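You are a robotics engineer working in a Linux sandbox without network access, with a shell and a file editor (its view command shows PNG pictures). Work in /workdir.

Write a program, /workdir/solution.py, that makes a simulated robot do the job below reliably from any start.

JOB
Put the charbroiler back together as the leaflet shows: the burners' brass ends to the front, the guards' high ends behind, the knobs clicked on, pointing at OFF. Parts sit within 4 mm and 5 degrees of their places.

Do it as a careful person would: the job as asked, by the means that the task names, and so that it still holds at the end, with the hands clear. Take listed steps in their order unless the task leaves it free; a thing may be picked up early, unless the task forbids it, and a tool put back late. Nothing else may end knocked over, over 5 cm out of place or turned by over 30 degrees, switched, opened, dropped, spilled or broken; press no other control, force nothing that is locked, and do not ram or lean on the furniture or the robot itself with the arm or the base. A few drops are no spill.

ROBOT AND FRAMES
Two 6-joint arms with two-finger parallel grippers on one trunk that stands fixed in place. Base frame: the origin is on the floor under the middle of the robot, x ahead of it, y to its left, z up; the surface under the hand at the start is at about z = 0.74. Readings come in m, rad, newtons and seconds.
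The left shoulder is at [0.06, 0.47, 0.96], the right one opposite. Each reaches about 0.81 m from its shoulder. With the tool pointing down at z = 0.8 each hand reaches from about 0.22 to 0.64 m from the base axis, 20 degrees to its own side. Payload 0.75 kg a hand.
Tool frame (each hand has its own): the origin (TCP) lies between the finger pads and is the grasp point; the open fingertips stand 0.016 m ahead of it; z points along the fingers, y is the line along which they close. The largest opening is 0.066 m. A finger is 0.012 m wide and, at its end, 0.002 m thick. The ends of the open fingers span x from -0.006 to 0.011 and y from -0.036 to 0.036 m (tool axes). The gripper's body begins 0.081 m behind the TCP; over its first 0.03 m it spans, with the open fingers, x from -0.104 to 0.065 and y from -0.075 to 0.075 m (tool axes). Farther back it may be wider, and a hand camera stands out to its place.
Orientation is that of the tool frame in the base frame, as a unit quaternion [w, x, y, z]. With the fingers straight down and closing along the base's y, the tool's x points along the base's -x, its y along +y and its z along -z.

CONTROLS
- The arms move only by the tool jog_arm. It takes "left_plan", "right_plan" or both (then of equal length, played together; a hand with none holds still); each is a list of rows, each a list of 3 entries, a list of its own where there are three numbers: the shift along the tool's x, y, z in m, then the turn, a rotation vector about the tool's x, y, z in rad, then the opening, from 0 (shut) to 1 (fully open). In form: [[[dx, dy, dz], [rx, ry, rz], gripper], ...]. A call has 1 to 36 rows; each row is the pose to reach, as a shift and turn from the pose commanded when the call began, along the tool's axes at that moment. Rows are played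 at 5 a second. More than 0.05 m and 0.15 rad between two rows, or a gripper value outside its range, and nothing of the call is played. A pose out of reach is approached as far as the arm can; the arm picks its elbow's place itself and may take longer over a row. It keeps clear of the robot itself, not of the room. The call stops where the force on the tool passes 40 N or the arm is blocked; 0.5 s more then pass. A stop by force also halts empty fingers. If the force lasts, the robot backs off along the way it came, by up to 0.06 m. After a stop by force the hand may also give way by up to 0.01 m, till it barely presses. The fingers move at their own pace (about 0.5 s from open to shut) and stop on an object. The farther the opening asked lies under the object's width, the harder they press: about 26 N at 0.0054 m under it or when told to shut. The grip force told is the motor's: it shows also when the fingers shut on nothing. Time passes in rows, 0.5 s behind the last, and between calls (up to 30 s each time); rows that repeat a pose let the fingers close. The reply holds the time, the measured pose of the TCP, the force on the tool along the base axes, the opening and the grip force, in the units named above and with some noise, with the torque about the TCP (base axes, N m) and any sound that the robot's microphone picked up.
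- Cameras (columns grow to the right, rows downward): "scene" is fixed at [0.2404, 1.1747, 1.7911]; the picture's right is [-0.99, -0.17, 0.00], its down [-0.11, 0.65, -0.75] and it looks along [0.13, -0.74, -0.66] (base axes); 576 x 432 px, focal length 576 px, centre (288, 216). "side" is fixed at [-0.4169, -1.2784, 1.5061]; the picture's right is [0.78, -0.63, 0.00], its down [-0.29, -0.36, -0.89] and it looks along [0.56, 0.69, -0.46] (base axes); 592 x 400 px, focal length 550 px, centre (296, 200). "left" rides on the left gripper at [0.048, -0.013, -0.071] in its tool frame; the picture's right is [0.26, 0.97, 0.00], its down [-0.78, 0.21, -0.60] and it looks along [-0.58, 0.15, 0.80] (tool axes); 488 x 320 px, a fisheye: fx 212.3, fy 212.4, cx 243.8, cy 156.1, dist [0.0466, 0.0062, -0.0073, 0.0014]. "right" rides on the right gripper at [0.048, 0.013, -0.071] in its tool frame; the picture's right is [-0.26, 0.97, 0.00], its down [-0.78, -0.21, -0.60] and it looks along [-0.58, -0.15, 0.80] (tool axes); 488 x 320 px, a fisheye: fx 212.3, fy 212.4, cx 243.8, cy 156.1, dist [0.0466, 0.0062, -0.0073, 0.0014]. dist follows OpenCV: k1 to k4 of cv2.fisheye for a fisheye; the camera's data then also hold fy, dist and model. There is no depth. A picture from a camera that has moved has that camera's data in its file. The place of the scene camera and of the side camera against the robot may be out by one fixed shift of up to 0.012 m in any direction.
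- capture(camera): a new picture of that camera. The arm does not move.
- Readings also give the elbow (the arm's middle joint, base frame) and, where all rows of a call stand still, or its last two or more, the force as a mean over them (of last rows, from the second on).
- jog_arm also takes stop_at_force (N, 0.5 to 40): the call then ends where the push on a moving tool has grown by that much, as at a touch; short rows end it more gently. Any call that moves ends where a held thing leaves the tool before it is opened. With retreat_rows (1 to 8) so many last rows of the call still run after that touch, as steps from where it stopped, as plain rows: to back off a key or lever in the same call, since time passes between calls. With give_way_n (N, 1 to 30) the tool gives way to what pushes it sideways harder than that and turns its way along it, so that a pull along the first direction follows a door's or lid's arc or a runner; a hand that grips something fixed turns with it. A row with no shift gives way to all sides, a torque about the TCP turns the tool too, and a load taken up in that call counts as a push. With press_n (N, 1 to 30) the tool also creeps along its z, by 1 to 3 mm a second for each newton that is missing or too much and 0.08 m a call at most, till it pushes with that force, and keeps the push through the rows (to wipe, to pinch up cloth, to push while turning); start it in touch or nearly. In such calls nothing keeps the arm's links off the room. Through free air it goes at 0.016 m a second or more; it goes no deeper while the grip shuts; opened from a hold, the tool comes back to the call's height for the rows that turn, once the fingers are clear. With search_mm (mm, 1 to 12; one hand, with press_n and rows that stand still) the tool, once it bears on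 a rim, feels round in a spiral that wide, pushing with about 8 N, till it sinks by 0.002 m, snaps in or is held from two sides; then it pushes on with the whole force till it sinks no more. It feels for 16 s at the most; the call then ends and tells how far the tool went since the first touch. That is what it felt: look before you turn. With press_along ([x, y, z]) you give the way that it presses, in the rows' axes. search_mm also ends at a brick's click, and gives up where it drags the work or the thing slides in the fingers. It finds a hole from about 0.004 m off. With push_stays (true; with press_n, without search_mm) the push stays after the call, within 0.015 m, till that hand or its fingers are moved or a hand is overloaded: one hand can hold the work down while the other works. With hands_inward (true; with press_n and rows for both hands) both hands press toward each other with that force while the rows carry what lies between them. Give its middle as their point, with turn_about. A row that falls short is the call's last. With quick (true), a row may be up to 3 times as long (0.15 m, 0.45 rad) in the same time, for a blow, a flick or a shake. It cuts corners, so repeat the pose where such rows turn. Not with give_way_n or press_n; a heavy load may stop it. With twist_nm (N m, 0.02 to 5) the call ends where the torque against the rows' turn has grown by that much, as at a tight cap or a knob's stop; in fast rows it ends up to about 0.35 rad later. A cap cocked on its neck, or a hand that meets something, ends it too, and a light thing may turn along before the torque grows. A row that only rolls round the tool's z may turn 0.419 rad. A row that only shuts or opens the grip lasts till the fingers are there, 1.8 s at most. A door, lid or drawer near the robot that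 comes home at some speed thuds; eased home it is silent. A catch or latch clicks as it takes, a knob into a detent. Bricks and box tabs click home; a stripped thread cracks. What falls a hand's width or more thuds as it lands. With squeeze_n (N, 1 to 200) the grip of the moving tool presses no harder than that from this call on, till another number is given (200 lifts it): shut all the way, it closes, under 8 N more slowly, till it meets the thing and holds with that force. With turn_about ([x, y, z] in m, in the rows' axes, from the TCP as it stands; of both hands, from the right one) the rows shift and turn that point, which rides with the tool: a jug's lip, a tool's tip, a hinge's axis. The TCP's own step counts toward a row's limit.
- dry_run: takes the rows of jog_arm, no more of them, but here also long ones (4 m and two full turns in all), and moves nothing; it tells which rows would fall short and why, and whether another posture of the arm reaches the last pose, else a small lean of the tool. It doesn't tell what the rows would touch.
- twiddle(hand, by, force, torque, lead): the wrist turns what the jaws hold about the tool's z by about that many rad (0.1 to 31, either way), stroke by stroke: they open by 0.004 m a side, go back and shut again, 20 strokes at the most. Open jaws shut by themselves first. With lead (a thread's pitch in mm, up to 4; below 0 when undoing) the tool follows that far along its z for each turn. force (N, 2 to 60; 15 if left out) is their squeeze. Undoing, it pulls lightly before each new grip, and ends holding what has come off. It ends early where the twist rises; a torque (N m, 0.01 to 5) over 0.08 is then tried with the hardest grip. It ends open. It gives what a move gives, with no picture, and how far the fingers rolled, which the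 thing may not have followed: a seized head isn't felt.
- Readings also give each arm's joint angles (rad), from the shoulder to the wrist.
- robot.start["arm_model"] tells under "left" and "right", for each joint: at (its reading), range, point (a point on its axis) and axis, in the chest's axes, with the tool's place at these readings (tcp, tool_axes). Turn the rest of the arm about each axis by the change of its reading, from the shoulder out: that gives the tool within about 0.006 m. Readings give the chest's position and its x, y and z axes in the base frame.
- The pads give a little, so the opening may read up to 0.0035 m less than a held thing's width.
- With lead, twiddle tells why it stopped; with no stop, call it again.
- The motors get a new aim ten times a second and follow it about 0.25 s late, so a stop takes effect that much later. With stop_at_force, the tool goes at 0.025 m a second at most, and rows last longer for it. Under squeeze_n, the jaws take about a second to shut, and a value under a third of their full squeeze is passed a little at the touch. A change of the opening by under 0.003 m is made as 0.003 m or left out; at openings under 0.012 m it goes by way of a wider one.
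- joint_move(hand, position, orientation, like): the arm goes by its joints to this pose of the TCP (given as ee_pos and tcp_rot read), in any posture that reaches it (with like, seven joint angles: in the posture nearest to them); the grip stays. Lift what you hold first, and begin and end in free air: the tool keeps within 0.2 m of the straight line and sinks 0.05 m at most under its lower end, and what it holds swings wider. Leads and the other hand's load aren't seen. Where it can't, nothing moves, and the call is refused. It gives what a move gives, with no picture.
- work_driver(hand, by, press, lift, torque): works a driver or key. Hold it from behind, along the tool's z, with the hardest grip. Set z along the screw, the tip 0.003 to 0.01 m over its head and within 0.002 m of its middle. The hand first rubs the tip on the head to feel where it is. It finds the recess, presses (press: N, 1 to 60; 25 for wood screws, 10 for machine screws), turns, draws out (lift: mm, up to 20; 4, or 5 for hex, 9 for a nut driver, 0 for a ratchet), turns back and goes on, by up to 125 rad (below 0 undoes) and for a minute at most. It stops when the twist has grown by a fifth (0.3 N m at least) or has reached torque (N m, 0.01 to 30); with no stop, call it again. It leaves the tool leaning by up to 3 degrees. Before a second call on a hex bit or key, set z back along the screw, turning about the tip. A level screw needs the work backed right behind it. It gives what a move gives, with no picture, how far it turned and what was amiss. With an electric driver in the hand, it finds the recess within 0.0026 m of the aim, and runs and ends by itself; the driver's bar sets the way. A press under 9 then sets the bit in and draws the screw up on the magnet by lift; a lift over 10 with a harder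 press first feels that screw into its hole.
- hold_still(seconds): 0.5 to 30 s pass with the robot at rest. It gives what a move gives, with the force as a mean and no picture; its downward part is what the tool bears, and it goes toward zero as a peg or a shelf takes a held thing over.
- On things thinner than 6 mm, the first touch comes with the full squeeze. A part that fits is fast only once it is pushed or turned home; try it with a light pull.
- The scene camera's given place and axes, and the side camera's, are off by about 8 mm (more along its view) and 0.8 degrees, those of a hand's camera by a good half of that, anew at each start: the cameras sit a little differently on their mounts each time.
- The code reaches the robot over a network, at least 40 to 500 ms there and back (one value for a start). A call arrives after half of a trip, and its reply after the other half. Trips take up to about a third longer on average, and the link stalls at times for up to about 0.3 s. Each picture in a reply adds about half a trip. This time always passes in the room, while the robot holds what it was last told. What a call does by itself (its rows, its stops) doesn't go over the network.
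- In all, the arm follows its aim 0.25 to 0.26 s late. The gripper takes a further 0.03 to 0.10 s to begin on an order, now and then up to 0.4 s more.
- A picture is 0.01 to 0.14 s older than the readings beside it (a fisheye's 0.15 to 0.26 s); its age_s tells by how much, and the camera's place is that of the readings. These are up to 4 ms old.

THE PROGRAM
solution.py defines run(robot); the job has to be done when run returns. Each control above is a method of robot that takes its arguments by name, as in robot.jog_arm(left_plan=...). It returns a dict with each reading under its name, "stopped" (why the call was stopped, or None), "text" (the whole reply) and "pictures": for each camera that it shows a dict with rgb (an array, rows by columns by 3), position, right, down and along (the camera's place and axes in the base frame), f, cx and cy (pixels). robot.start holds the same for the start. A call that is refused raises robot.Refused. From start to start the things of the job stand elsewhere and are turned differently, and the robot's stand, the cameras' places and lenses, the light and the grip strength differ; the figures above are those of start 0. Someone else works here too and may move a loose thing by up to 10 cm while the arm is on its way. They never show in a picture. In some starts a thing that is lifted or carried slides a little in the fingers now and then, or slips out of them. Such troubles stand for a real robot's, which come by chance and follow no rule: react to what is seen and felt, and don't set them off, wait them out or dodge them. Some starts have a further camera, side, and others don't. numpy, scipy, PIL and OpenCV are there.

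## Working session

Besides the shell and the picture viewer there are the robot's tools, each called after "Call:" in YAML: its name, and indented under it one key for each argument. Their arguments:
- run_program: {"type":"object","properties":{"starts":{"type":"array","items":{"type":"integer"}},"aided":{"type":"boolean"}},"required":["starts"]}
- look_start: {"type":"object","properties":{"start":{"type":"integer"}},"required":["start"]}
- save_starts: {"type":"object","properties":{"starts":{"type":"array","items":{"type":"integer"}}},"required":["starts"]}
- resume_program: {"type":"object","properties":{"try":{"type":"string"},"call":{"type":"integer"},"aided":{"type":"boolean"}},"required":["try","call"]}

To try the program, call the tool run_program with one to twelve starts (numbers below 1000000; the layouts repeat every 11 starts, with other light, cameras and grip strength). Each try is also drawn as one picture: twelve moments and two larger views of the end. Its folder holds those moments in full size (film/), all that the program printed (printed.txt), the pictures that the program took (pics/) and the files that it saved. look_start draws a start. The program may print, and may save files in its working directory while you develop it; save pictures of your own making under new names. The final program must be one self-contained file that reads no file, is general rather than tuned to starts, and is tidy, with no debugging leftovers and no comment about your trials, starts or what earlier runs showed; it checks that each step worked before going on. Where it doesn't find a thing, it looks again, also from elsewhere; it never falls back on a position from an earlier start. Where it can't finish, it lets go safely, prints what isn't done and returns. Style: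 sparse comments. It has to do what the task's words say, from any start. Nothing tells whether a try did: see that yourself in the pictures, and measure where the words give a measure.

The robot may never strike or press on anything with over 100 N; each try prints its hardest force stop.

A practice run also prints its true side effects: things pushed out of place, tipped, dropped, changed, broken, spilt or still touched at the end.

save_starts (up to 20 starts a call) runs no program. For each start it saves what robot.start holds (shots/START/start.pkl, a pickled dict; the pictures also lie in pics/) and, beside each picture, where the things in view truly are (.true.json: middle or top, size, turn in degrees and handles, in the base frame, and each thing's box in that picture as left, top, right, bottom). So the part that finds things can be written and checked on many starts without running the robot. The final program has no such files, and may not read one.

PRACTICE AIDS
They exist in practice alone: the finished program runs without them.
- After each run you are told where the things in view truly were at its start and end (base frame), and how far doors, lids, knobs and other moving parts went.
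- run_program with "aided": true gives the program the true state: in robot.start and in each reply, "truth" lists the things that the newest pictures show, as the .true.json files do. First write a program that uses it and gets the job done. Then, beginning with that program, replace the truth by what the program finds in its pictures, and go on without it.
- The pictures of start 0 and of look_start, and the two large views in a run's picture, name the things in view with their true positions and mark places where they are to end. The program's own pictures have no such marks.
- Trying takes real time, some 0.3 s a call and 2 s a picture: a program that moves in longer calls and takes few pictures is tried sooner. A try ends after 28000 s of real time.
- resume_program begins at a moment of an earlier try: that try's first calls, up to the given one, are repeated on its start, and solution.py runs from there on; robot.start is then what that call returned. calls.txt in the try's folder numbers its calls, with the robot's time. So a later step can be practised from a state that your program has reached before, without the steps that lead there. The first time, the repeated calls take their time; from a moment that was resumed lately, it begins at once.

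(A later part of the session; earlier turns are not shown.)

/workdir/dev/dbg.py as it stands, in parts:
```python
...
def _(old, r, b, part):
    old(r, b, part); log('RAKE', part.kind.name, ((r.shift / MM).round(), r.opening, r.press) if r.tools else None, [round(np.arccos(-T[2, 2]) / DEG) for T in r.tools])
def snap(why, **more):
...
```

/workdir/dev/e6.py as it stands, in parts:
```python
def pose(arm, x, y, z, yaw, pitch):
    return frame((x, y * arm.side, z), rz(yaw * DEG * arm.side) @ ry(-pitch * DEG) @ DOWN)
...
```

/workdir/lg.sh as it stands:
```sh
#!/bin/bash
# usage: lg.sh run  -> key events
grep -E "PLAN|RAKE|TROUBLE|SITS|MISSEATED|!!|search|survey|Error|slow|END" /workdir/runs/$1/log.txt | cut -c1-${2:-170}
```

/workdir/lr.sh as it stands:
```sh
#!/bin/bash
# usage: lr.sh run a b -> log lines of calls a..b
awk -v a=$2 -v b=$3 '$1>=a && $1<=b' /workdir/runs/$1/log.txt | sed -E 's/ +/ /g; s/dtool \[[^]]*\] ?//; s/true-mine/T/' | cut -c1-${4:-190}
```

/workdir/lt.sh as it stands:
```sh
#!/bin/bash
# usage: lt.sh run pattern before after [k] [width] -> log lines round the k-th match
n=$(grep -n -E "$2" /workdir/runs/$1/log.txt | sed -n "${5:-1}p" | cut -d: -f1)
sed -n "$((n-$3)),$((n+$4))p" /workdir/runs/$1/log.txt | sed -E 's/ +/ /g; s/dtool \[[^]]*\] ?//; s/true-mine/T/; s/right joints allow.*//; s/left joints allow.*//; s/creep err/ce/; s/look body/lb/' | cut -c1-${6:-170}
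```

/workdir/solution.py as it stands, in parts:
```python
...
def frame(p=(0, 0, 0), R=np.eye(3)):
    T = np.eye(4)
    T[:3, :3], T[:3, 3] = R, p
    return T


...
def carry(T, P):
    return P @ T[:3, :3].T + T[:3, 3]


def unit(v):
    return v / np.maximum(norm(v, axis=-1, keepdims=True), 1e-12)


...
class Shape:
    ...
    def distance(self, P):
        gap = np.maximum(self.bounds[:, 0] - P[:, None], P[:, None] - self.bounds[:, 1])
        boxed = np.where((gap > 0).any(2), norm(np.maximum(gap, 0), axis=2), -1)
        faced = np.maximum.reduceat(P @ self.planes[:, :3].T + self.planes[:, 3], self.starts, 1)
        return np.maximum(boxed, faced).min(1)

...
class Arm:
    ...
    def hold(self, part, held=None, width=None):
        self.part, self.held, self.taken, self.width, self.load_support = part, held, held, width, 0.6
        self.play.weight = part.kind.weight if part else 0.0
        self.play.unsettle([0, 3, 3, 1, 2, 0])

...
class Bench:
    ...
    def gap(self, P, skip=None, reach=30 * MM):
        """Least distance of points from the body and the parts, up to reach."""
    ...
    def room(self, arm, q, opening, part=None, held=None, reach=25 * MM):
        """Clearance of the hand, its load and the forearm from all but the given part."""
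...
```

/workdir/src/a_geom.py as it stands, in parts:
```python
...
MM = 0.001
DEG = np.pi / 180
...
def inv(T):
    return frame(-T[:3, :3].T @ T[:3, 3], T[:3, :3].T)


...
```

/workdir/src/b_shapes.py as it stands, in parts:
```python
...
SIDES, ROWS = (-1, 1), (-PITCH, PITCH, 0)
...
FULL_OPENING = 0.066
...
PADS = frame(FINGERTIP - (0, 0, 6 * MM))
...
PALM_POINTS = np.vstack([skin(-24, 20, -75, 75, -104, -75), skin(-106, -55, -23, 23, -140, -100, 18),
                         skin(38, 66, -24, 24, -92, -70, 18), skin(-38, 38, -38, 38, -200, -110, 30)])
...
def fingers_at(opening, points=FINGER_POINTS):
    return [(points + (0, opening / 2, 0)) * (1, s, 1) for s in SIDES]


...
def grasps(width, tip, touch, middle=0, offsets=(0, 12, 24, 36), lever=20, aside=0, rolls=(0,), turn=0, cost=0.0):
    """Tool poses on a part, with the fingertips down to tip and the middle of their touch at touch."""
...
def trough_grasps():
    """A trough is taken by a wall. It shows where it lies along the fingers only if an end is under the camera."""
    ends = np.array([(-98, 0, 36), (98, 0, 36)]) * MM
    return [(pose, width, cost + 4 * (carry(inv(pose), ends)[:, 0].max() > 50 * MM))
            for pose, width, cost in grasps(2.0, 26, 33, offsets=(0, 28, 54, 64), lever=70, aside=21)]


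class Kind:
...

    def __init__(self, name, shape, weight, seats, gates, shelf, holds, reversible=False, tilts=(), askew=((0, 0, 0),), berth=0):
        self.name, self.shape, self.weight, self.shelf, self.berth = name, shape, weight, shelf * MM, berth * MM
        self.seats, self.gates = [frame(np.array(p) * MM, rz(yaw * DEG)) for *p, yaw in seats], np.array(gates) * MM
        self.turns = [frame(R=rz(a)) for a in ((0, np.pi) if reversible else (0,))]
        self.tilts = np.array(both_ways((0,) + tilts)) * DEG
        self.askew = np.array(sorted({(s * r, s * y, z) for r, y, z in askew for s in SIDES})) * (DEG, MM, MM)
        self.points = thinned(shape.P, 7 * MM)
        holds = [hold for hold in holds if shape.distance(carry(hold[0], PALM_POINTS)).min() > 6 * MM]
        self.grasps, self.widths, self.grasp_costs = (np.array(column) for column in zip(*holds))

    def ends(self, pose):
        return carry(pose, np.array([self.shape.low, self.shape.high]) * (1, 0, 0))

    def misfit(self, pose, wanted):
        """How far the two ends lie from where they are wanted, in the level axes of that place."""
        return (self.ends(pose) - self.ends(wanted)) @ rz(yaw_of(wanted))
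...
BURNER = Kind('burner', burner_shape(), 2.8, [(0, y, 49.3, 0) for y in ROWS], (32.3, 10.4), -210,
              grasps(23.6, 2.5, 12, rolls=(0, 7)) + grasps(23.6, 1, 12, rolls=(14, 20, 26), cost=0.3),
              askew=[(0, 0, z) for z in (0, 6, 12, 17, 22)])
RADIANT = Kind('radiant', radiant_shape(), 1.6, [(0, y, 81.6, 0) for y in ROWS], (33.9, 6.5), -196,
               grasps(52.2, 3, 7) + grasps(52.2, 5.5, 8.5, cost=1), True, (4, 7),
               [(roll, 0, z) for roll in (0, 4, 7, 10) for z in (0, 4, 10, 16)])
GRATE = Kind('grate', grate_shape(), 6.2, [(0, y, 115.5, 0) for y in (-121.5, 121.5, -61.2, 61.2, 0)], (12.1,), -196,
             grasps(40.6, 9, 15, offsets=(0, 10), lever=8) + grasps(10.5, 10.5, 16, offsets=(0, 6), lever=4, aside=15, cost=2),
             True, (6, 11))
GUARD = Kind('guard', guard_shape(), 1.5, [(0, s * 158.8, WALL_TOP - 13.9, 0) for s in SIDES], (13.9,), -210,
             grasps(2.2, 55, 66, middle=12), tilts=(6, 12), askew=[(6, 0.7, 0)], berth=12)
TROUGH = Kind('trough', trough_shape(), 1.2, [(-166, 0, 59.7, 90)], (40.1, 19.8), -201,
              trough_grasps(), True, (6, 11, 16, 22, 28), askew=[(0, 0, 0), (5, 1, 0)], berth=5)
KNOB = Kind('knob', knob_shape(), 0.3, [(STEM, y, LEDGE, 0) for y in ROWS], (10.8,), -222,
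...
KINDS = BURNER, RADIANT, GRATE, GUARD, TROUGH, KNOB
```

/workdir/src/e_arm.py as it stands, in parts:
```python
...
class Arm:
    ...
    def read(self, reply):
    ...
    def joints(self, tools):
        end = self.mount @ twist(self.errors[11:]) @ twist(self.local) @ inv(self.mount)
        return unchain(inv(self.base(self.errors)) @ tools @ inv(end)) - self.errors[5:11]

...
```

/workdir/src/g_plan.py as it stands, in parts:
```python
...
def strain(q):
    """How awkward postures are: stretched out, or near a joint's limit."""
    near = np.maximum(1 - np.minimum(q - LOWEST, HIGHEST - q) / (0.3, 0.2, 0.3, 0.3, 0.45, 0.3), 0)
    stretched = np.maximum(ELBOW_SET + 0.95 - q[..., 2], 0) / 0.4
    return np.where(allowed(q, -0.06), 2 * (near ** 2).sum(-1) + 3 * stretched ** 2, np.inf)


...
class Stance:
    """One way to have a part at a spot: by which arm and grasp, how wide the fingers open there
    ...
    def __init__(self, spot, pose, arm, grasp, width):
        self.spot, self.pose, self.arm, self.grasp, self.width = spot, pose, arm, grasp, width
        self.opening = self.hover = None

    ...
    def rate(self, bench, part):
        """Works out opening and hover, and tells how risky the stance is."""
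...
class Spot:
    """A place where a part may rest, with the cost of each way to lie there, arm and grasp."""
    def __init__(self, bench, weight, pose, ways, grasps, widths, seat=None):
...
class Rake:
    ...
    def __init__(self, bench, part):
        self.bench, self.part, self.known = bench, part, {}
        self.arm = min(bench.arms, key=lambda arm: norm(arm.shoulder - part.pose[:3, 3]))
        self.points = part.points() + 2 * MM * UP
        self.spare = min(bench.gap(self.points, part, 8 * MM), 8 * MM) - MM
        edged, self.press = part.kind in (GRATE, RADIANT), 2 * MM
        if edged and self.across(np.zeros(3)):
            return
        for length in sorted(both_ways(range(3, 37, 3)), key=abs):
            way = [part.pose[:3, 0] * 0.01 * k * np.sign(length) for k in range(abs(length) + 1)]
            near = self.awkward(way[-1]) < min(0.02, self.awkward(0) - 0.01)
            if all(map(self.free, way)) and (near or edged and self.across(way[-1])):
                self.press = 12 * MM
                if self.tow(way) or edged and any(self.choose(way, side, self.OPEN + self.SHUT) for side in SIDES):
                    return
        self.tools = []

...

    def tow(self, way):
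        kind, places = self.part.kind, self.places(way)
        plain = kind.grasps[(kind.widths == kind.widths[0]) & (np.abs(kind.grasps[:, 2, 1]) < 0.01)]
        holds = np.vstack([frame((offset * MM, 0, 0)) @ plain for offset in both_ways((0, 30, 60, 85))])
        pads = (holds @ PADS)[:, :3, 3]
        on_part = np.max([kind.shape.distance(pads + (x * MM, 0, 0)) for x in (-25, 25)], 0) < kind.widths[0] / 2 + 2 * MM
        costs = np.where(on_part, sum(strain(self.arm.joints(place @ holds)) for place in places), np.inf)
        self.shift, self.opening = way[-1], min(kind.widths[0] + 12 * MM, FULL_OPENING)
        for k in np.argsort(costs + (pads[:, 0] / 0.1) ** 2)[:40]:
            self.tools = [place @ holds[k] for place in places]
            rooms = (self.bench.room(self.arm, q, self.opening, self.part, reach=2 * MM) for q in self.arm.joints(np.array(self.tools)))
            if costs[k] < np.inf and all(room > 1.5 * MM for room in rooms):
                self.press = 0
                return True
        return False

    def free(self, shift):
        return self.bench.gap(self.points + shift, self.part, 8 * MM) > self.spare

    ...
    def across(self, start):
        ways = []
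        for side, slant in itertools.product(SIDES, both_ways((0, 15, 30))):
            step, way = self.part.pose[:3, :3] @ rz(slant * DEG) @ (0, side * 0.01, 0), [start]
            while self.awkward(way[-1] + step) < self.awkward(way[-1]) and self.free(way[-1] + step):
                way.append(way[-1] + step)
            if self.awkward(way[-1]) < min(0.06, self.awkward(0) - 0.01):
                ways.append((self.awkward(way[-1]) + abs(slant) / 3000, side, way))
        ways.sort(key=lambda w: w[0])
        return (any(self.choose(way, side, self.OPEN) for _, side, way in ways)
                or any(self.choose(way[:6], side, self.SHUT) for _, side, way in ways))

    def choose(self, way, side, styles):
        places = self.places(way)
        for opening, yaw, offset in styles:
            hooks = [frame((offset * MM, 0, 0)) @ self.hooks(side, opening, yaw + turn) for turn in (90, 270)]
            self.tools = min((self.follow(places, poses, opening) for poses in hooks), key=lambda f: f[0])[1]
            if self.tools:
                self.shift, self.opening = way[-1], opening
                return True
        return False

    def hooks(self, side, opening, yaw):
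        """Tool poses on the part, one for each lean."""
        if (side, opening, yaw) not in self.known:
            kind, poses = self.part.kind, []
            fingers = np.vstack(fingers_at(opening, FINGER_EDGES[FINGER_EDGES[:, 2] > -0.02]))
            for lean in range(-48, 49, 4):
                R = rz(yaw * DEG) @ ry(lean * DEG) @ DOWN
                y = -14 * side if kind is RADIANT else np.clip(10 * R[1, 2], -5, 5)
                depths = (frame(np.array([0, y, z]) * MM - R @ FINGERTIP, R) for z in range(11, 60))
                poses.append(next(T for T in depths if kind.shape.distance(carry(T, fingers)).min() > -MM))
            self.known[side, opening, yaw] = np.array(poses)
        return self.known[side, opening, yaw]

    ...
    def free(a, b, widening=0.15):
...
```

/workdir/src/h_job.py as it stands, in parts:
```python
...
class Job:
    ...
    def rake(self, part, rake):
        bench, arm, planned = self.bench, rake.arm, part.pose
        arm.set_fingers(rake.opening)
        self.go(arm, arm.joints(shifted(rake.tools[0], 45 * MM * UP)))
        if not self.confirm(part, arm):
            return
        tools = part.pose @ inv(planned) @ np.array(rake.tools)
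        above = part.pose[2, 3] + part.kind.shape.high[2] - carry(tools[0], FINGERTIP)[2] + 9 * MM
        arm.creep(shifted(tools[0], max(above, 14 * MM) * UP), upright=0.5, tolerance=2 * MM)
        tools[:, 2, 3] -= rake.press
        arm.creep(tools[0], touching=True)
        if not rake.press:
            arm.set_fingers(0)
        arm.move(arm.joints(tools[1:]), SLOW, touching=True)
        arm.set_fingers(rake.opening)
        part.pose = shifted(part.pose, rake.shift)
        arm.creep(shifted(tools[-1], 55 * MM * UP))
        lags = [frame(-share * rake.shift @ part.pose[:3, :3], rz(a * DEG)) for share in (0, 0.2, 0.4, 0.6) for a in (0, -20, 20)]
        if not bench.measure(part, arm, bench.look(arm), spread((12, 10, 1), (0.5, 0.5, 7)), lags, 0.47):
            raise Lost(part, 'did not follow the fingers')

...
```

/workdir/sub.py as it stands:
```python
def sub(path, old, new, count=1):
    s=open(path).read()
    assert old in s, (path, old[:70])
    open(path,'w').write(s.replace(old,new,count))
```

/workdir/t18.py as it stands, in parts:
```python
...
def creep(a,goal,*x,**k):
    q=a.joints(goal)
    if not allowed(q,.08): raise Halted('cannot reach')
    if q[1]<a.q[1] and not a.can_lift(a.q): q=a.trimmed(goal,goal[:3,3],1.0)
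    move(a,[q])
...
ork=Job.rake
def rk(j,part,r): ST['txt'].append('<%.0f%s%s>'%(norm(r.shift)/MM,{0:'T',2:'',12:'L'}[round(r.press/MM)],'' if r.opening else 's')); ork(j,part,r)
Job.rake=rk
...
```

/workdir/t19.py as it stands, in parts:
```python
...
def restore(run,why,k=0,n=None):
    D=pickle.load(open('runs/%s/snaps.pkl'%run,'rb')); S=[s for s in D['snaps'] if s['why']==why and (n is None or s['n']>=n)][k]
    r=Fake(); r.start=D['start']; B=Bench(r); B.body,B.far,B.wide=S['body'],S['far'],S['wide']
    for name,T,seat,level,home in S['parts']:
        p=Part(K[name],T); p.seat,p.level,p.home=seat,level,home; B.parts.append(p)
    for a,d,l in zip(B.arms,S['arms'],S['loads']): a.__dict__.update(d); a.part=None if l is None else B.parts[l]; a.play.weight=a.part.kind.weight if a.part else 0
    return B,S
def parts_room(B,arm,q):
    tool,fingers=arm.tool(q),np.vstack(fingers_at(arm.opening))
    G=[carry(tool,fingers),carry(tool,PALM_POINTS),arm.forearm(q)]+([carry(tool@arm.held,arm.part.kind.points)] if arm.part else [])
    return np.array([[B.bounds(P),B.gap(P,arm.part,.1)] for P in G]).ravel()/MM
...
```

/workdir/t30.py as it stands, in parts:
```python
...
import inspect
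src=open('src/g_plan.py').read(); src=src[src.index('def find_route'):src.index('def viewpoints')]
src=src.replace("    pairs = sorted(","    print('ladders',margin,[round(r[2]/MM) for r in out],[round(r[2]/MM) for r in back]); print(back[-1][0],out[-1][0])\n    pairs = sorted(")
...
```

Call:
run_program:
  starts: [29,31,33,34]
  aided: true

```text
start 29: the program ran to its end; ended at 1891 s after 724 calls; force stops 0; side effects: none; picture: runs/026_start29/film.png
truly, at the start (base frame, m): tube burner middle [0.243, 0.202, 0.752], turned -1.0 degrees; flame radiant middle [0.525, 0.209, 0.753], turned 3.0 degrees; tube burner middle [0.397, 0.243, 0.752], turned 0.0 degrees; flame radiant middle [0.611, 0.183, 0.753], turned 5.0 degrees; tube burner middle [0.448, 0.224, 0.752], turned -5.0 degrees; flame radiant middle [0.702, 0.22, 0.753], turned -1.0 degrees; cast iron grate middle [0.33, -0.451, 0.752], turned 11.0 degrees; cast iron grate middle [0.433, -0.432, 0.752], turned 2.0 degrees; cast iron grate middle [0.514, -0.468, 0.752], turned -2.0 degrees; cast iron grate middle [0.62, -0.445, 0.752], turned -4.0 degrees; cast iron grate middle [0.769, -0.457, 0.752], turned -9.0 degrees; splash guard middle [0.568, 0.373, 0.781], turned -84.0 degrees; splash guard middle [0.467, 0.457, 0.781], turned -85.0 degrees; grease trough middle [0.588, -0.708, 0.76], turned -94.0 degrees; gas knob middle [0.283, -0.617, 0.755], turned 109.0 degrees; gas knob middle [0.423, -0.626, 0.755], turned -123.0 degrees
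truly, at the end (base frame, m): tube burner middle [0.569, -0.221, 0.802], turned -90.0 degrees; flame radiant middle [0.571, -0.218, 0.835], turned -90.0 degrees; tube burner middle [0.571, -0.12, 0.802], turned -90.0 degrees; flame radiant middle [0.571, -0.021, 0.835], turned -90.0 degrees; tube burner middle [0.57, -0.02, 0.802], turned -90.0 degrees; flame radiant middle [0.57, -0.12, 0.835], turned -90.0 degrees; cast iron grate middle [0.571, -0.239, 0.868], turned -90.0 degrees; cast iron grate middle [0.571, 0.001, 0.868], turned -90.0 degrees; cast iron grate middle [0.571, -0.181, 0.868], turned -90.0 degrees; cast iron grate middle [0.571, -0.059, 0.868], turned -90.0 degrees; cast iron grate middle [0.472, -0.416, 0.752], turned -8.0 degrees; splash guard middle [0.569, 0.372, 0.781], turned -84.0 degrees; splash guard middle [0.467, 0.457, 0.781], turned -85.0 degrees; grease trough middle [0.588, -0.708, 0.76], turned -94.0 degrees; gas knob middle [0.283, -0.617, 0.755], turned 109.0 degrees; gas knob middle [0.423, -0.626, 0.755], turned -123.0 degrees
a burner is not where it was seen
a radiant slipped out of the fingers
a radiant did not follow the fingers
a radiant did not follow the fingers
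no grate can be taken
no grate can be taken
no grate can be taken
no grate can be taken
no grate can be taken
no grate can be taken
no grate can be taken
not done: grates, guards, troughs, knobs
seated 334000 calls 724 sim 1891 cpu 716

start 31: the program ran to its end; ended at 340 s after 131 calls; force stops 0; side effects: none; picture: runs/026_start31/film.png
truly, at the start (base frame, m): tube burner middle [0.259, 0.4, 0.752], turned 13.0 degrees; flame radiant middle [0.48, 0.339, 0.753], turned -1.0 degrees; tube burner middle [0.335, 0.333, 0.752], turned 2.0 degrees; flame radiant middle [0.555, 0.37, 0.753], turned -3.0 degrees; tube burner middle [0.4, 0.347, 0.752], turned -2.0 degrees; flame radiant middle [0.671, 0.358, 0.753], turned -3.0 degrees; cast iron grate middle [0.274, -0.329, 0.752], turned 1.0 degrees; cast iron grate middle [0.365, -0.306, 0.752], turned -5.0 degrees; cast iron grate middle [0.466, -0.286, 0.752], turned 4.0 degrees; cast iron grate middle [0.56, -0.31, 0.752], turned 0.0 degrees; cast iron grate middle [0.752, -0.357, 0.752], turned -87.0 degrees; splash guard middle [0.471, 0.527, 0.781], turned -91.0 degrees; splash guard middle [0.556, 0.594, 0.781], turned -81.0 degrees; grease trough middle [0.671, -0.553, 0.76], turned -131.0 degrees; gas knob middle [0.294, -0.531, 0.755], turned -43.0 degrees; gas knob middle [0.361, -0.515, 0.755], turned -108.0 degrees
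truly, at the end (base frame, m): tube burner middle [0.52, 0.13, 0.802], turned -89.0 degrees; flame radiant middle [0.48, 0.339, 0.753], turned -1.0 degrees; tube burner middle [0.507, -0.025, 0.814], turned -88.0 degrees; flame radiant middle [0.555, 0.37, 0.753], turned -3.0 degrees; tube burner middle [0.4, 0.347, 0.752], turned -2.0 degrees; flame radiant middle [0.671, 0.358, 0.753], turned -3.0 degrees; cast iron grate middle [0.274, -0.329, 0.752], turned 1.0 degrees; cast iron grate middle [0.365, -0.306, 0.752], turned -5.0 degrees; cast iron grate middle [0.466, -0.286, 0.752], turned 4.0 degrees; cast iron grate middle [0.56, -0.31, 0.752], turned 0.0 degrees; cast iron grate middle [0.752, -0.357, 0.752], turned -87.0 degrees; splash guard middle [0.471, 0.527, 0.781], turned -91.0 degrees; splash guard middle [0.556, 0.594, 0.781], turned -81.0 degrees; grease trough middle [0.671, -0.553, 0.76], turned -131.0 degrees; gas knob middle [0.294, -0.531, 0.755], turned -43.0 degrees; gas knob middle [0.361, -0.515, 0.755], turned -108.0 degrees
there is nowhere to put the burner
there is nowhere to put the burner
there is nowhere to put the burner
there is nowhere to put the burner
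there is nowhere to put the burner
there is nowhere to put the burner
there is nowhere to put the burner
not done: burners, radiants, grates, guards, troughs, knobs
seated 100000 calls 131 sim 340 cpu 97

start 33: the program ran to its end; ended at 2162 s after 944 calls; force stops 0; side effects: none; picture: runs/026_start33/film.png
truly, at the start (base frame, m): tube burner middle [0.237, 0.181, 0.752], turned -20.0 degrees; flame radiant middle [0.477, 0.206, 0.753], turned -3.0 degrees; tube burner middle [0.328, 0.224, 0.752], turned -9.0 degrees; flame radiant middle [0.56, 0.234, 0.753], turned 1.0 degrees; tube burner middle [0.406, 0.188, 0.752], turned 3.0 degrees; flame radiant middle [0.652, 0.234, 0.753], turned -169.0 degrees; cast iron grate middle [0.282, -0.463, 0.752], turned 10.0 degrees; cast iron grate middle [0.38, -0.46, 0.752], turned 0.0 degrees; cast iron grate middle [0.472, -0.457, 0.752], turned -2.0 degrees; cast iron grate middle [0.615, -0.456, 0.752], turned 2.0 degrees; cast iron grate middle [0.743, -0.365, 0.752], turned -160.0 degrees; splash guard middle [0.389, 0.393, 0.781], turned -93.0 degrees; splash guard middle [0.561, 0.514, 0.781], turned 57.0 degrees; grease trough middle [0.542, -0.752, 0.76], turned 164.0 degrees; gas knob middle [0.332, -0.68, 0.755], turned -136.0 degrees; gas knob middle [0.392, -0.64, 0.755], turned -90.0 degrees
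truly, at the end (base frame, m): flame radiant middle [0.521, -0.219, 0.835], turned -90.0 degrees; tube burner middle [0.52, -0.021, 0.802], turned -90.0 degrees; flame radiant middle [0.521, -0.021, 0.835], turned -90.0 degrees; tube burner middle [0.52, -0.221, 0.802], turned -90.0 degrees; flame radiant middle [0.52, -0.119, 0.835], turned -90.0 degrees; cast iron grate middle [0.522, 0.002, 0.868], turned -90.0 degrees; cast iron grate middle [0.522, -0.239, 0.868], turned 90.0 degrees; cast iron grate middle [0.521, -0.18, 0.868], turned -90.0 degrees; cast iron grate middle [0.521, -0.058, 0.868], turned -90.0 degrees; cast iron grate middle [0.491, -0.52, 0.752], turned -151.0 degrees; splash guard middle [0.389, 0.393, 0.781], turned -93.0 degrees; splash guard middle [0.561, 0.514, 0.781], turned 57.0 degrees; grease trough middle [0.542, -0.752, 0.76], turned 164.0 degrees; gas knob middle [0.332, -0.68, 0.755], turned -136.0 degrees; gas knob middle [0.392, -0.64, 0.755], turned -90.0 degrees; gas knob middle [0.519, -0.658, 0.755], turned -53.0 degrees
a grate did not follow the fingers
a grate did not follow the fingers
a grate did not follow the fingers
a grate did not follow the fingers
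a grate is missing
a grate is missing
a grate is missing
not done: grates, guards, troughs, knobs
seated 334000 calls 944 sim 2162 cpu 283

start 34: the program ran to its end; ended at 2044 s after 974 calls; force stops 0; side effects: none; picture: runs/026_start34/film.png
truly, at the start (base frame, m): tube burner middle [0.245, 0.263, 0.752], turned 27.0 degrees; flame radiant middle [0.474, 0.268, 0.753], turned -2.0 degrees; tube burner middle [0.343, 0.282, 0.752], turned -4.0 degrees; flame radiant middle [0.598, 0.252, 0.753], turned -4.0 degrees; tube burner middle [0.412, 0.251, 0.752], turned -1.0 degrees; flame radiant middle [0.678, 0.281, 0.753], turned 0.0 degrees; cast iron grate middle [0.263, -0.386, 0.752], turned 16.0 degrees; cast iron grate middle [0.374, -0.42, 0.752], turned -1.0 degrees; cast iron grate middle [0.467, -0.388, 0.752], turned 8.0 degrees; cast iron grate middle [0.573, -0.45, 0.752], turned 4.0 degrees; cast iron grate middle [0.698, -0.442, 0.752], turned 14.0 degrees; splash guard middle [0.441, 0.417, 0.781], turned -91.0 degrees; splash guard middle [0.367, 0.533, 0.781], turned -92.0 degrees; grease trough middle [0.625, -0.686, 0.76], turned -145.0 degrees; gas knob middle [0.267, -0.552, 0.755], turned -175.0 degrees; gas knob middle [0.35, -0.628, 0.755], turned -92.0 degrees
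truly, at the end (base frame, m): tube burner middle [0.519, -0.07, 0.802], turned -90.0 degrees; flame radiant middle [0.52, 0.029, 0.835], turned 90.0 degrees; tube burner middle [0.519, 0.029, 0.802], turned -90.0 degrees; flame radiant middle [0.521, -0.169, 0.835], turned -90.0 degrees; tube burner middle [0.52, -0.169, 0.802], turned -90.0 degrees; flame radiant middle [0.52, -0.071, 0.835], turned -90.0 degrees; cast iron grate middle [0.521, -0.19, 0.868], turned 90.0 degrees; cast iron grate middle [0.521, 0.05, 0.868], turned -90.0 degrees; cast iron grate middle [0.521, -0.128, 0.868], turned -90.0 degrees; cast iron grate middle [0.521, -0.009, 0.868], turned 90.0 degrees; cast iron grate middle [0.521, -0.068, 0.868], turned 90.0 degrees; splash guard middle [0.522, 0.089, 0.927], turned -90.0 degrees; splash guard middle [0.521, -0.229, 0.927], turned -90.0 degrees; grease trough middle [0.354, -0.072, 0.82], turned -90.0 degrees; gas knob middle [0.288, 0.03, 0.836], turned -90.0 degrees; gas knob middle [0.288, -0.17, 0.836], turned -90.0 degrees
a grate slipped out of the fingers
all parts are in place
seated 335213 calls 974 sim 2044 cpu 249
```

```bash
cd /workdir && ./lt.sh 026_start29 "TROUBLE a radiant slipped" 12 3 1 200; echo; ./lt.sh 026_start34 "TROUBLE a grate slipped" 12 2 1 200; echo; ./lg.sh 026_start29 150 | tail -32 | head -16
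```

```text
 250 measure burner True n366 s0.62 d [ 1. -0.5 0.5 -1.2 -0.5 -0.5] T [ 1. -0.6 0.2] yaw 0.5
 250 SITS burner [ 1. -0.5 0. 0. 0. -0.4] T [ 0.9 -0.4 0.7] yaw 0.5
 250 PLAN radiant [519. 219. 740.] cost 4.3 1.4s seat 0 l p-32 r0 o1 w52 t0 z0 op6.9 h50 | l p-32 r0 o1 w52 t0 z0 op5.0 h50 | r p-16 r0 o-0 w52 t0 z0 op6.9 h50 | r p-16 r0 o-0 w52 t-7 z3 op3.5 h45
 254 lb n139 s0.82 
 254 measure radiant True n179 s0.87 d [0.2 0.3 0. 0. 0. 0.2] T [-1. -0.7 -0.4] yaw -0.3
 255 ce [-1.6 -1.5 -0.3] [-0.1 0.8 -0.4]
 256 lb n127 s0.79 
 256 measure radiant True n189 s0.84 d [-0.1 -0.3 0. 0. 0. -0. ] T [-0.9 -0.5 -0.4] yaw -0.3
 257 ce [-0.2 -0.2 -0.7] [ 0.3 0.4 -0.3]
 261 ce [ 1.6 -0.2 0.7] [ 0.3 -0.3 0.1]
 262 fingers 0.0 -> 51.7 F26 moved [ 0.1 -0.3 0. 0. 0. 0.1]
 263 !! jog_arm stopped in row 8 (left hand): the held thing left the tool; the commanded pose is now the measured one 
 263 TROUBLE a radiant slipped out of the fingers
 264 ce [ -4.4 2.4 -19.6] [0.8 1.9 0.2]
 268 lb n1164 s0.50 
 270 lb n715 s0.64 

 633 measure grate True n919 s0.67 d [-9.6 -5.4 0. 0. 0. -0.2] T [ 0.4 -0.6 0.2] yaw 0.1
 633 PLAN grate [ 475. -439. 740.] cost 2.4 0.2s seat 3 r p40 r0 o0 w41 t0 z0 op5.0 h50 | r p40 r0 o0 w41 t0 z0 op5.0 h26
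 636 lb n0 s0.00 
 636 measure grate True n1064 s0.60 d [ 0.2 0.2 0. 0. 0. -0. ] T [ 0.2 -0.8 0.2] yaw 0.1
 637 ce [-1.3 0.3 -1.4] [ 0.3 -0.4 -0.1]
 638 lb n0 s0.00 
 638 measure grate True n950 s0.53 d [-0.1 -0. 0. 0. 0. 0.1] T [ 0.3 -0.7 0.2] yaw 0.1
 639 ce [-0.5 0.7 -1.1] [ 0.4 -0.5 0.1]
 643 ce [-1.8 -0.7 -0.3] [-0.4 0.4 -0.1]
 644 fingers 0.0 -> 40.9 F33 moved [ 0. -0.2 -0. 0. -0. -0.1]
 645 ce [-1. -1.1 -2.4] [-0.6 0.5 -0.1]
 646 !! jog_arm stopped in row 9 (right hand): the held thing left the tool; the commanded pose is now the measured one 
 646 TROUBLE a grate slipped out of the fingers
 647 ce [ -5.8 -0.5 -11.6] [ 0.2 1.2 -0.3]
 651 lb n277 s0.67 

 694 SITS grate [1.4 1.2 0.  0.  0.  0.1] true-mine [ 0.6 -2.2  0.7] yaw -0.1
 694 RAKE grate (array([-257.,   38.,    0.]), 0.056, 0.002) [44, 36, 32, 24, 16, 8, 0, 0, 0, 0]
 708 PLAN grate [ 519. -407.  740.] cost inf 14.7s seat None 
 708 RAKE grate (array([-50.,  -6.,   0.]), 0.056, 0.002) [0, 0, 0]
 718 PLAN grate [ 471. -406.  740.] cost inf 35.4s seat None 
 718 RAKE grate None []
 718 PLAN grate [ 471. -406.  740.] cost inf 35.8s seat None 
 718 TROUBLE no grate can be taken
 719 PLAN grate [ 471. -406.  740.] cost inf 34.8s seat None 
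 719 RAKE grate None []
 719 PLAN grate [ 471. -406.  740.] cost inf 33.7s seat None 
 719 TROUBLE no grate can be taken
 720 PLAN grate [ 471. -406.  740.] cost inf 34.5s seat None 
 720 RAKE grate None []
 720 PLAN grate [ 471. -406.  740.] cost inf 35.3s seat None 
 720 TROUBLE no grate can be taken
```

```bash
cd /workdir && ./lt.sh 026_start31 "TROUBLE there is nowhere" 26 0 1 170 | grep -v " ce "; echo; ./lg.sh 026_start33 150 | tail -32
```

```text
 97 lb n47 s0.85 | load s0.74/3 d[-0.2 -0. -0.3 -0.7 -1.6 -0.1] T [-0.9 -0.3 0.6] yaw -0.1
 97 PLAN burner [356. 317. 790.] cost 9.8 1.9s seat 0 l p10 r-1 o1 w24 t0 z0 op3.5 h50 | l p-21 r-26 o-12 w24 t0 z0 op2.5 h50 | l p-21 r-26 o-12 w24 t0 z6 op5.0 h40
 100 lb n363 s0.48 | load s0.70/3 d[ 0.1 -0.2 -0.3 0.5 0.4 0.1] | x1.3 y2.1,2.2 z51.1,53.7 T [ 1.2 0.3 -0.9] yaw 0.0
 102 lb n253 s0.56 | load s0.69/3 d[ 0. 0. -0. -0.2 -0.1 0. ] | x-0.4 y-0.1,-0.7 z8.2,9.0 T [ 0.8 -0.3 -0.1] yaw 0.2
 107 lb n459 s0.57 
 107 measure burner True n280 s0.72 d [ 0.3 0.3 0. 0. 0. -0.2] T [ 0.1 -0. 0.5] yaw 0.2
 107 PLAN burner [330. 15. 820.] cost 6.8 1.2s seat 0 l p-21 r-26 o-12 w24 t0 z0 op3.5 h50 | l p-21 r-26 o-12 w24 t0 z6 op5.0 h40
 110 lb n457 s0.64 
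 110 measure burner True n227 s0.70 d [-0.4 -0.2 0. 0. 0. 0.2] T [0.5 0.1 0.5] yaw 0.1
 112 lb n524 s0.64 
 112 measure burner True n235 s0.64 d [ 0.1 -0.4 0. 0. 0. 0. ] T [0.4 0.6 0.5] yaw 0.0
 118 fingers 0.0 -> 22.8 F33 moved [-0.1 -0.2 0.3 -0.1 0.1 0.1]
 121 lb n342 s0.62 | load s0.61/3 d[ 0.2 0.1 1.2 -1.1 0.2 1. ] T [ 0.2 -0. 0.5] yaw -0.5
 121 PLAN burner [332. 14. 870.] cost 3.6 0.2s seat 0 l p-21 r-27 o-12 w24 t0 z6 op3.5 h40
 124 lb n201 s0.60 | load s0.39/12 d[ 1.3 0.9 0.7 4.9 0.9 -2.4] | x-1.9 y-3.8,-4.3 z50.1,47.4 T [ 1. -1. 0.] yaw 1.2
 124 PLAN burner [537. -90. 844.] cost inf 0.2s seat None 
 124 PLAN burner [537. -90. 844.] cost inf 0.1s seat None 
 124 TROUBLE there is nowhere to put the burner

 507 PLAN grate [ 471. -455.  789.] cost 0.0 0.1s seat 2 r p-8 r0 o0 w41 t0 z0 op5.0 h26
 529 SITS grate [0.5 1.2 0.  0.  0.  0.3] true-mine [ 1.2 -0.4  0.7] yaw -0.3
 529 PLAN grate [ 616. -453.  740.] cost inf 0.1s seat None 
 529 RAKE grate (array([-140.,   -8.,    0.]), 0.056, 0.002) [8, 0, 0, 0, 0, 0]
 539 PLAN grate [ 481. -461.  740.] cost 0.8 0.2s seat 3 r p32 r0 o-0 w41 t0 z0 op5.0 h50 | r p32 r0 o-0 w41 t0 z0 op5.0 h26
 550 PLAN grate [ 479. -461.  792.] cost 0.1 0.1s seat 3 r p32 r-0 o0 w41 t0 z0 op5.0 h26
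 571 SITS grate [ 1.4  0.7  0.   0.   0.  -0.3] true-mine [ 0.2 -0.3  0.7] yaw 0.3
 571 RAKE grate (array([ 21., -56.,  -0.]), 0.056, 0.012) [44, 48, 48]
 584 RAKE grate (array([ 11., -28.,  -0.]), 0.056, 0.012) [44, 48]
 593 RAKE grate (array([ 11., -28.,  -0.]), 0.056, 0.012) [48, 48]
 604 RAKE grate (array([ 22., -56.,  -0.]), 0, 0.012) [48, 48, 48]
 614 RAKE grate (array([ 11., -28.,  -0.]), 0, 0.012) [48, 48]
 625 RAKE grate (array([ 11., -28.,  -0.]), 0, 0.012) [48, 48]
 635 RAKE grate (array([-50.,  -5.,   0.]), 0, 0.002) [48, 44, 36]
 648 RAKE grate (array([-306.,  -51.,    0.]), 0.056, 0.002) [48, 44, 36, 28, 20, 20, 16, 16, 12, 12, 8, 8]
 660 TROUBLE a grate did not follow the fingers
 672 search 1 found; missing {} [('grate', array([ 766., -417.]), 'true-mine [-0.3  1.8  0.2] yaw 0.4')]
 672 RAKE grate (array([-294.,  -60.,    0.]), 0.056, 0.002) [48, 44, 36, 28, 16, 12, 8, 8, 8, 4, 4]
 684 TROUBLE a grate did not follow the fingers
 696 search 1 found; missing {} [('grate', array([ 763., -418.]), 'true-mine [-1.2  0.6  0.2] yaw 0.9')]
 696 RAKE grate (array([-284.,  -60.,    0.]), 0.056, 0.002) [48, 44, 36, 24, 16, 12, 8, 8, 4, 4, 4]
 708 TROUBLE a grate did not follow the fingers
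 720 search 1 found; missing {} [('grate', array([ 724., -433.]), 'true-mine [-1.  -0.2  0.2] yaw 0.7')]
 720 RAKE grate (array([-253.,  -60.,    0.]), 0.056, 0.002) [40, 32, 24, 12, 8, 4, 4, 4, 0, 0]
 732 TROUBLE a grate did not follow the fingers
 744 search 0 found; missing {'grate': 1} []
 811 search 0 found; missing {'grate': 1} []
 811 TROUBLE a grate is missing
 877 search 0 found; missing {'grate': 1} []
 877 TROUBLE a grate is missing
 943 search 0 found; missing {'grate': 1} []
 944 END sim 2162 s cpu 283 s
```

```bash
cd /workdir && cat > t32.py <<'E'
exec(open('t19.py').read().split("if __name__=='__main__'")[0])
np.set_printoptions(precision=2,suppress=True,linewidth=200)
B,S=restore('026_start29','trouble',0,718)
print([a.stall for a in B.arms],B.far,B.body[:2,3])
for p in B.parts:
    if p.kind is GRATE: print(p.seat,(inv(B.body)@p.pose)[:3,3]/MM,p.level)
part=[p for p in B.parts if p.kind is GRATE and p.seat is None][0]
k=GRATE
end=Spot(B,k.weight,B.body@k.seats[4],[(T,0) for T in k.turns],k.grasps,k.widths,4)
start=Spot(B,k.weight,part.pose,[(np.eye(4),0)],k.grasps,k.widths)
leg=start.leg(end)+k.grasp_costs
for i in np.argsort(leg.ravel())[:8]:
    a,g=np.unravel_index(i,leg.shape); G=k.grasps[g]
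    w=end.cost[:,a,g].argmin()
    s=Stance(end,end.poses[w],B.arms[a],G,k.widths[g]); r=s.rate(B,part)
    s0=Stance(start,start.poses[0],B.arms[a],G,k.widths[g]); r0=s0.rate(B,part)
    q=B.arms[a].joints(end.poses[w]@G)
    print(a,'p%.0f w%.0f'%(np.arcsin(G[2,0])/DEG,k.widths[g]/MM),'%.1f'%leg[a,g],r,r0,start.weak[a,g],q,parts_room(B,B.arms[a],q).round())
E
python3 t32.py; ./lr.sh 026_start33 571 672 130 | grep -E "measure|RAKE|ce " | head -50
```

```text
[0.071, 0.071] {-1: np.float64(0.8169391958731009), 1: np.float64(0.7231110581878384)} [ 0.57 -0.11]
0 [   1.41 -119.63  115.5 ] False
1 [  1.95 122.05 115.5 ] False
2 [  1.62 -60.34 115.5 ] False
3 [  1.36  62.37 115.5 ] False
None [ -97.49 -295.98    0.  ] True
1 p-32 w41 0.6 0.0 inf False [ 0.7   0.72  1.16 -0.43  0.86  0.91] [125.   3. 166.  32. 304. 100.]
1 p-32 w41 0.6 0.0 inf False [ 0.7   0.72  1.16 -0.43  0.86  0.91] [125.   3. 166.  32. 304. 100.]
1 p32 w41 0.6 0.0 inf False [ 0.71  0.72  1.18 -0.44  0.86 -2.21] [125.   2. 166.  42. 303. 100.]
1 p24 w41 0.7 0.0 inf False [ 0.68  0.78  1.02 -0.27  1.03 -2.38] [125.   3. 187.  57. 298. 100.]
1 p-24 w41 0.8 0.0 inf False [ 0.67  0.79  0.99 -0.26  1.04  0.75] [125.   3. 179.  43. 296. 100.]
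1 p-24 w41 0.8 0.0 inf False [ 0.67  0.79  0.99 -0.26  1.04  0.75] [125.   3. 179.  43. 296. 100.]
1 p-40 w41 1.0 0.0 inf False [ 0.74  0.68  1.3  -0.66  0.73  1.13] [125.   2. 153.  23. 295. 100.]
1 p40 w41 1.0 0.0 inf False [ 0.74  0.68  1.32 -0.68  0.73 -1.99] [125.   0. 145.  27. 291. 100.]
 571 measure grate True n1143 s0.57 d [ 1.4 0.7 0.9 -0.8 0.1 -0.3] T [ 0.1 -0.5 -0.1] yaw 0.3
 571 RAKE grate (array([ 21., -56., -0.]), 0.056, 0.012) [44, 48, 48]
 577 measure grate True n607 s0.62 d [0.2 1.9 0. 0. 0. 0.3] T [-0.4 0.1 0.2] yaw -0.1
 584 measure grate True n656 s0.67 d [49.7 -3.4 0. 0. 0. -0. ] T [-1.9 -0. 0.2] yaw -0.0
 584 RAKE grate (array([ 11., -28., -0.]), 0.056, 0.012) [44, 48]
 587 measure grate True n583 s0.62 d [-1. 0.3 0. 0. 0. 0.1] T [-0.9 -0.4 0.2] yaw -0.1
 593 measure grate True n676 s0.67 d [24.4 -5.2 0. 0. 0. 0.3] T [-1.1 0.5 0.2] yaw -0.3
 593 RAKE grate (array([ 11., -28., -0.]), 0.056, 0.012) [48, 48]
 596 measure grate True n549 s0.64 d [-0.3 0.2 0. 0. 0. 0. ] T [-0.8 0.3 0.2] yaw -0.4
 604 measure grate True n599 s0.65 d [23.5 -4.6 0. 0. 0. 0.4] T [-1.4 0.1 0.2] yaw 0.3
 604 RAKE grate (array([ 22., -56., -0.]), 0, 0.012) [48, 48, 48]
 607 measure grate True n576 s0.68 d [-2.5 0.6 0. 0. 0. -0.1] T [ 1.1 -0.5 0.2] yaw 0.3
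 614 measure grate True n439 s0.67 d [38. -5.7 0. 0. 0. 0.1] T [-0.2 0.2 0.2] yaw 0.2
 614 RAKE grate (array([ 11., -28., -0.]), 0, 0.012) [48, 48]
 618 measure grate True n513 s0.67 d [ 1.9 -0.2 0. 0. 0. -0. ] T [-2.1 0.4 0.2] yaw 0.3
 625 measure grate True n607 s0.69 d [23.3 -4.3 0. 0. 0. -0.4] T [-2.5 -0. 0.2] yaw -0.4
 625 RAKE grate (array([ 11., -28., -0.]), 0, 0.012) [48, 48]
 628 measure grate True n601 s0.68 d [-2.9 0.6 0. 0. 0. 0. ] T [ 0.4 -0.7 0.2] yaw -0.4
 635 measure grate True n597 s0.69 d [16.5 -4.1 0. 0. 0. -0.9] T [ 0.7 -0.2 0.2] yaw 0.5
 635 RAKE grate (array([-50., -5., 0.]), 0, 0.002) [48, 44, 36]
 639 measure grate True n764 s0.67 d [ 2.3 -1.3 0. 0. 0. 0. ] T [-1.5 1.1 0.2] yaw 0.5
 648 measure grate True n1023 s0.68 d [-11.5 -37.3 0. 0. 0. 3.9] T [-0.5 -0.1 0.2] yaw -0.4
 648 RAKE grate (array([-306., -51., 0.]), 0.056, 0.002) [48, 44, 36, 28, 20, 20, 16, 16, 12, 12, 8, 8]
 651 measure grate True n610 s0.67 d [ 0.2 -0.4 0. 0. 0. 0.1] T [-0.7 0.3 0.2] yaw -0.6
 660 measure grate False n53 s0.06 d [0. 0. 0. 0. 0. 0.] true: none near
 672 RAKE grate (array([-294., -60., 0.]), 0.056, 0.002) [48, 44, 36, 28, 16, 12, 8, 8, 8, 4, 4]
```

```bash
cd /workdir && python3 - <<'E'
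from sub import sub
s=open('src/g_plan.py').read()
a=s.index('    def tow(self, way):'); b=s.index('    def free(self, shift)')
s=s[:a]+'''    def tow(self, way):
        kind, places = self.part.kind, self.places(way)
        holds, opening = kind.tows, min(kind.tow_width + 14 * MM, FULL_OPENING)
        levers = (holds @ PADS)[:, 0, 3] * (0.3 + abs(unit(way[-1] - way[0]) @ self.part.pose[:3, 1]))
        costs = np.mean([strain(self.arm.joints(place @ holds)) for place in places], 0)
        costs += 3 * (1 + holds[:, 2, 2]) + (levers / 0.04) ** 2
        for k in np.argsort(costs)[:25]:
            tools = np.array(places) @ holds[k]
            rooms = (self.bench.room(self.arm, q, opening, self.part, reach=2 * MM) for q in self.arm.joints(tools))
            if costs[k] < 7 and all(room > 1.5 * MM for room in rooms):
                self.tools, self.shift, self.opening, self.gripping = list(tools), way[-1], opening, True
                return True
        return False

'''+s[b:]
open('src/g_plan.py','w').write(s)
sub('src/g_plan.py','''        edged, self.press = part.kind in (GRATE, RADIANT), 2 * MM
        if edged and self.across(np.zeros(3)):
            return
''','''        if self.across(np.zeros(3)):
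            return
''')
sub('src/g_plan.py','''            if all(map(self.free, way)) and (near or edged and self.across(way[-1])):
                self.press = 12 * MM
                if self.tow(way) or edged and any(self.choose(way, side, self.OPEN + self.SHUT) for side in SIDES):
                    return
''','''            if all(map(self.free, way)) and (near or self.across(way[-1])) and self.tow(way):
                return
''')
sub('src/g_plan.py','''        return (any(self.choose(way, side, self.OPEN) for _, side, way in ways)
                or any(self.choose(way[:6], side, self.SHUT) for _, side, way in ways))
''','''        if self.part.kind is not RADIANT:
            return any(self.tow(way[:count]) for count in (40, 22, 15, 9) for _, _, way in ways)
        return (any(self.choose(way, side, self.OPEN) for _, side, way in ways)
                or any(self.choose(way[:6], side, self.SHUT) for _, side, way in ways))
''')
sub('src/g_plan.py',"self.shift, self.opening = way[-1], opening\n                return True","self.shift, self.opening, self.gripping = way[-1], opening, False\n                return True")
sub('src/g_plan.py','''                y = -14 * side if kind is RADIANT else np.clip(10 * R[1, 2], -5, 5)
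                depths = (frame(np.array([0, y, z]) * MM''','''                depths = (frame(np.array([0, -14 * side, z - 2]) * MM''')
sub('src/g_plan.py',"> -MM))\n            self.known","> -2.5 * MM))\n            self.known")
sub('src/g_plan.py','''        self.spare = min(bench.gap(self.points, part, 8 * MM), 8 * MM) - MM''','''        self.spare = bench.gap(self.points, part, 14 * MM) - MM''')
sub('src/g_plan.py',"self.bench.gap(self.points + shift, self.part, 8 * MM) > self.spare","self.bench.gap(self.points + shift, self.part, 14 * MM) > self.spare")
sub('src/h_job.py','''        tools[:, 2, 3] -= rake.press
        arm.creep(tools[0], touching=True)
        if not rake.press:
''','''        arm.creep(tools[0], tolerance=2 * MM if rake.gripping else np.inf, touching=True)
        if rake.gripping:
''')
sub('src/b_shapes.py','''        self.grasps, self.widths, self.grasp_costs = (np.array(column) for column in zip(*holds))
''','''        self.grasps, self.widths, self.grasp_costs = (np.array(column) for column in zip(*holds))
        tows = [hold for hold in tows if self.clears(hold[0], hold[1] + 14 * MM)]
        self.tows, self.tow_width = np.array([hold[0] for hold in tows]), max([hold[1] for hold in tows], default=0)

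    def clears(self, tool, opening):
        return self.shape.distance(carry(tool, np.vstack([*fingers_at(opening), PALM_POINTS]))).min() > MM
''')
sub('src/b_shapes.py','''    def __init__(self, name, shape, weight, seats, gates, shelf, holds, reversible=False, tilts=(), askew=((0, 0, 0),), berth=0):''',
'''    def __init__(self, name, shape, weight, seats, gates, shelf, holds, tows=(), reversible=False, tilts=(),
                 askew=((0, 0, 0),), berth=0):''')
sub('src/b_shapes.py','''cost=0.3),
              askew''','''cost=0.3),
              grasps(23.6, 3, 12, offsets=(0, 30, 70), rolls=(0, 12, 24)),
              askew''')
sub('src/b_shapes.py',"grasps(52.2, 5.5, 8.5, cost=1), True, (4, 7),","grasps(52.2, 5.5, 8.5, cost=1),\n               grasps(52.2, 3, 7, offsets=(0, 40, 85), rolls=(0, 7)), True, (4, 7),")
sub('src/b_shapes.py',"aside=15, cost=2),\n             True, (6, 11))","aside=15, cost=2),\n             grasps(12, 9.5, 16, offsets=(0, 20, 45, 85), aside=15, rolls=(0, 12, 20, 28, 36)), True, (6, 11))")
sub('src/b_shapes.py',"grasps(2.2, 55, 66, middle=12), tilts","grasps(2.2, 55, 66, middle=12), grasps(2.2, 28, 38, offsets=(0, 40, 80), rolls=(0, 12)),\n             tilts")
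sub('src/b_shapes.py',"trough_grasps(), True,","trough_grasps(), grasps(2.0, 26, 33, offsets=(0, 40, 70), aside=21, rolls=(0, 12, 24)),\n              True,")
sub('t18.py',"{0:'T',2:'',12:'L'}[round(r.press/MM)]","'T%.0f'%(np.arcsin(abs(r.tools[0][2,1]))/DEG) if r.gripping else ''")
sub('dev/dbg.py',"r.opening, r.press)","r.opening, r.gripping)")
E
./build.sh; time python3 -c "
exec(open('solution.py').read())
print([(k.name,len(k.grasps),len(k.tows)) for k in KINDS])
import collections
print(collections.Counter((round(np.arcsin(T[2,1])/DEG), round(T[1,3]/abs(T[1,3]))*round(np.sign(T[1,2].round(3)))) for T in GRATE.tows))"
(OMP_NUM_THREADS=1 K=grate,radiant python3 t18.py 2 3 4 5 6 7 > o1.txt 2>&1 & OMP_NUM_THREADS=1 K=grate,radiant python3 t18.py 8 9 10 11 12 > o2.txt 2>&1; wait); cat o1.txt o2.txt | cut -c1-260
```

```text
2006 solution.py
[('burner', 1386, 548), ('radiant', 308, 330), ('grate', 198, 1560), ('guard', 154, 302), ('trough', 308, 1068), ('knob', 44, 0)]
Counter({(0, 0): 280, (-36, -1): 154, (-28, -1): 154, (-20, -1): 154, (-12, -1): 154, (12, -1): 154, (20, -1): 154, (28, -1): 154, (36, -1): 154, (-12, 1): 24, (12, 1): 24})
2 ra3 ra5R ra2 <90> ra6R ra3 gr3 gr7R gr4 grinf <40T0> gr1 grinf <140T12> gr7R gr4 <30T36> <260T28> gr5 | route 44 14s max 1.6 plan 8s max 1.1
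3 ra2 ra4R ra1 <120> ra3 gr3 gr6R gr3 gr0 grinf <130T0> gr4R gr2 <90T36> <300T36> gr1 | route 41 13s max 1.6 plan 12s max 2.9
4 ra4R ra1 ra8 <110> ra4R ra1 gr2 gr9R gr6 gr3 grinf <150T0> gr8 <30T28> <330T36> gr1 | route 39 13s max 1.4 plan 9s max 1.8
5 ra1 ra5R ra2 <70> ra1 gr3 gr5R gr2 gr1 grinf <110T0> gr4R gr0 <240T20> gr4R gr2 | route 43 14s max 1.5 plan 11s max 2.2
6 ra2 ra4R ra1 ra3 grinf <40T20> gr2 gr6R gr3 gr0 grinf <150T0> gr5R gr2 grinf <90T0> grinf <170T0> gr5R gr2 | route 43 16s max 1.9 plan 20s max 6.2
7 ra4R ra1 ra7R ra3 <160> ra4R ra0 gr2 gr8 gr0 grinf <150T0> gr1 <30T36> <300T36> gr1 | route 39 13s max 1.4 plan 9s max 1.6
8 ra2 ra6R ra3 <120> ra2 gr4 gr6R gr3 gr3 <210T12> gr4R gr1 <140T36> grinf <200T12> gr7R gr4 | route 44 14s max 1.6 plan 9s max 1.2
9 ra1 ra5R ra2 <100> ra1 gr2 gr5R gr2 gr1 grinf <120T0> gr3R gr0 grinf <180T12> gr8R gr2 | route 43 15s max 1.6 plan 13s max 2.4
10 ra2 ra4R ra1 <100> ra3 gr8R gr2 gr6R gr3 gr0 grinf <100T0> gr4R gr1 <30T20> <200T36> gr2 | route 43 14s max 1.4 plan 12s max 2.9
no grate can be taken
no grate can be taken
no grate can be taken
no grate can be taken
no grate can be taken
no grate can be taken
no grate can be taken
11 ra4R ra1 ra5R ra2 ra5R ra0 gr2 gr4 gr0 grinf <150T0> gr1 grinf grinf grinf grinf grinf grinf grinf FAIL | route 33 12s max 1.4 plan 12s max 1.9
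12 ra3 ra4R ra1 <110> ra3R ra1 gr2 gr7R gr4 grinf gr0 grinf <100T0> gr2 <220T20> gr1 | route 38 14s max 1.6 plan 12s max 2.1
real	0m3.993s
user	0m4.184s
sys	0m0.202s
```

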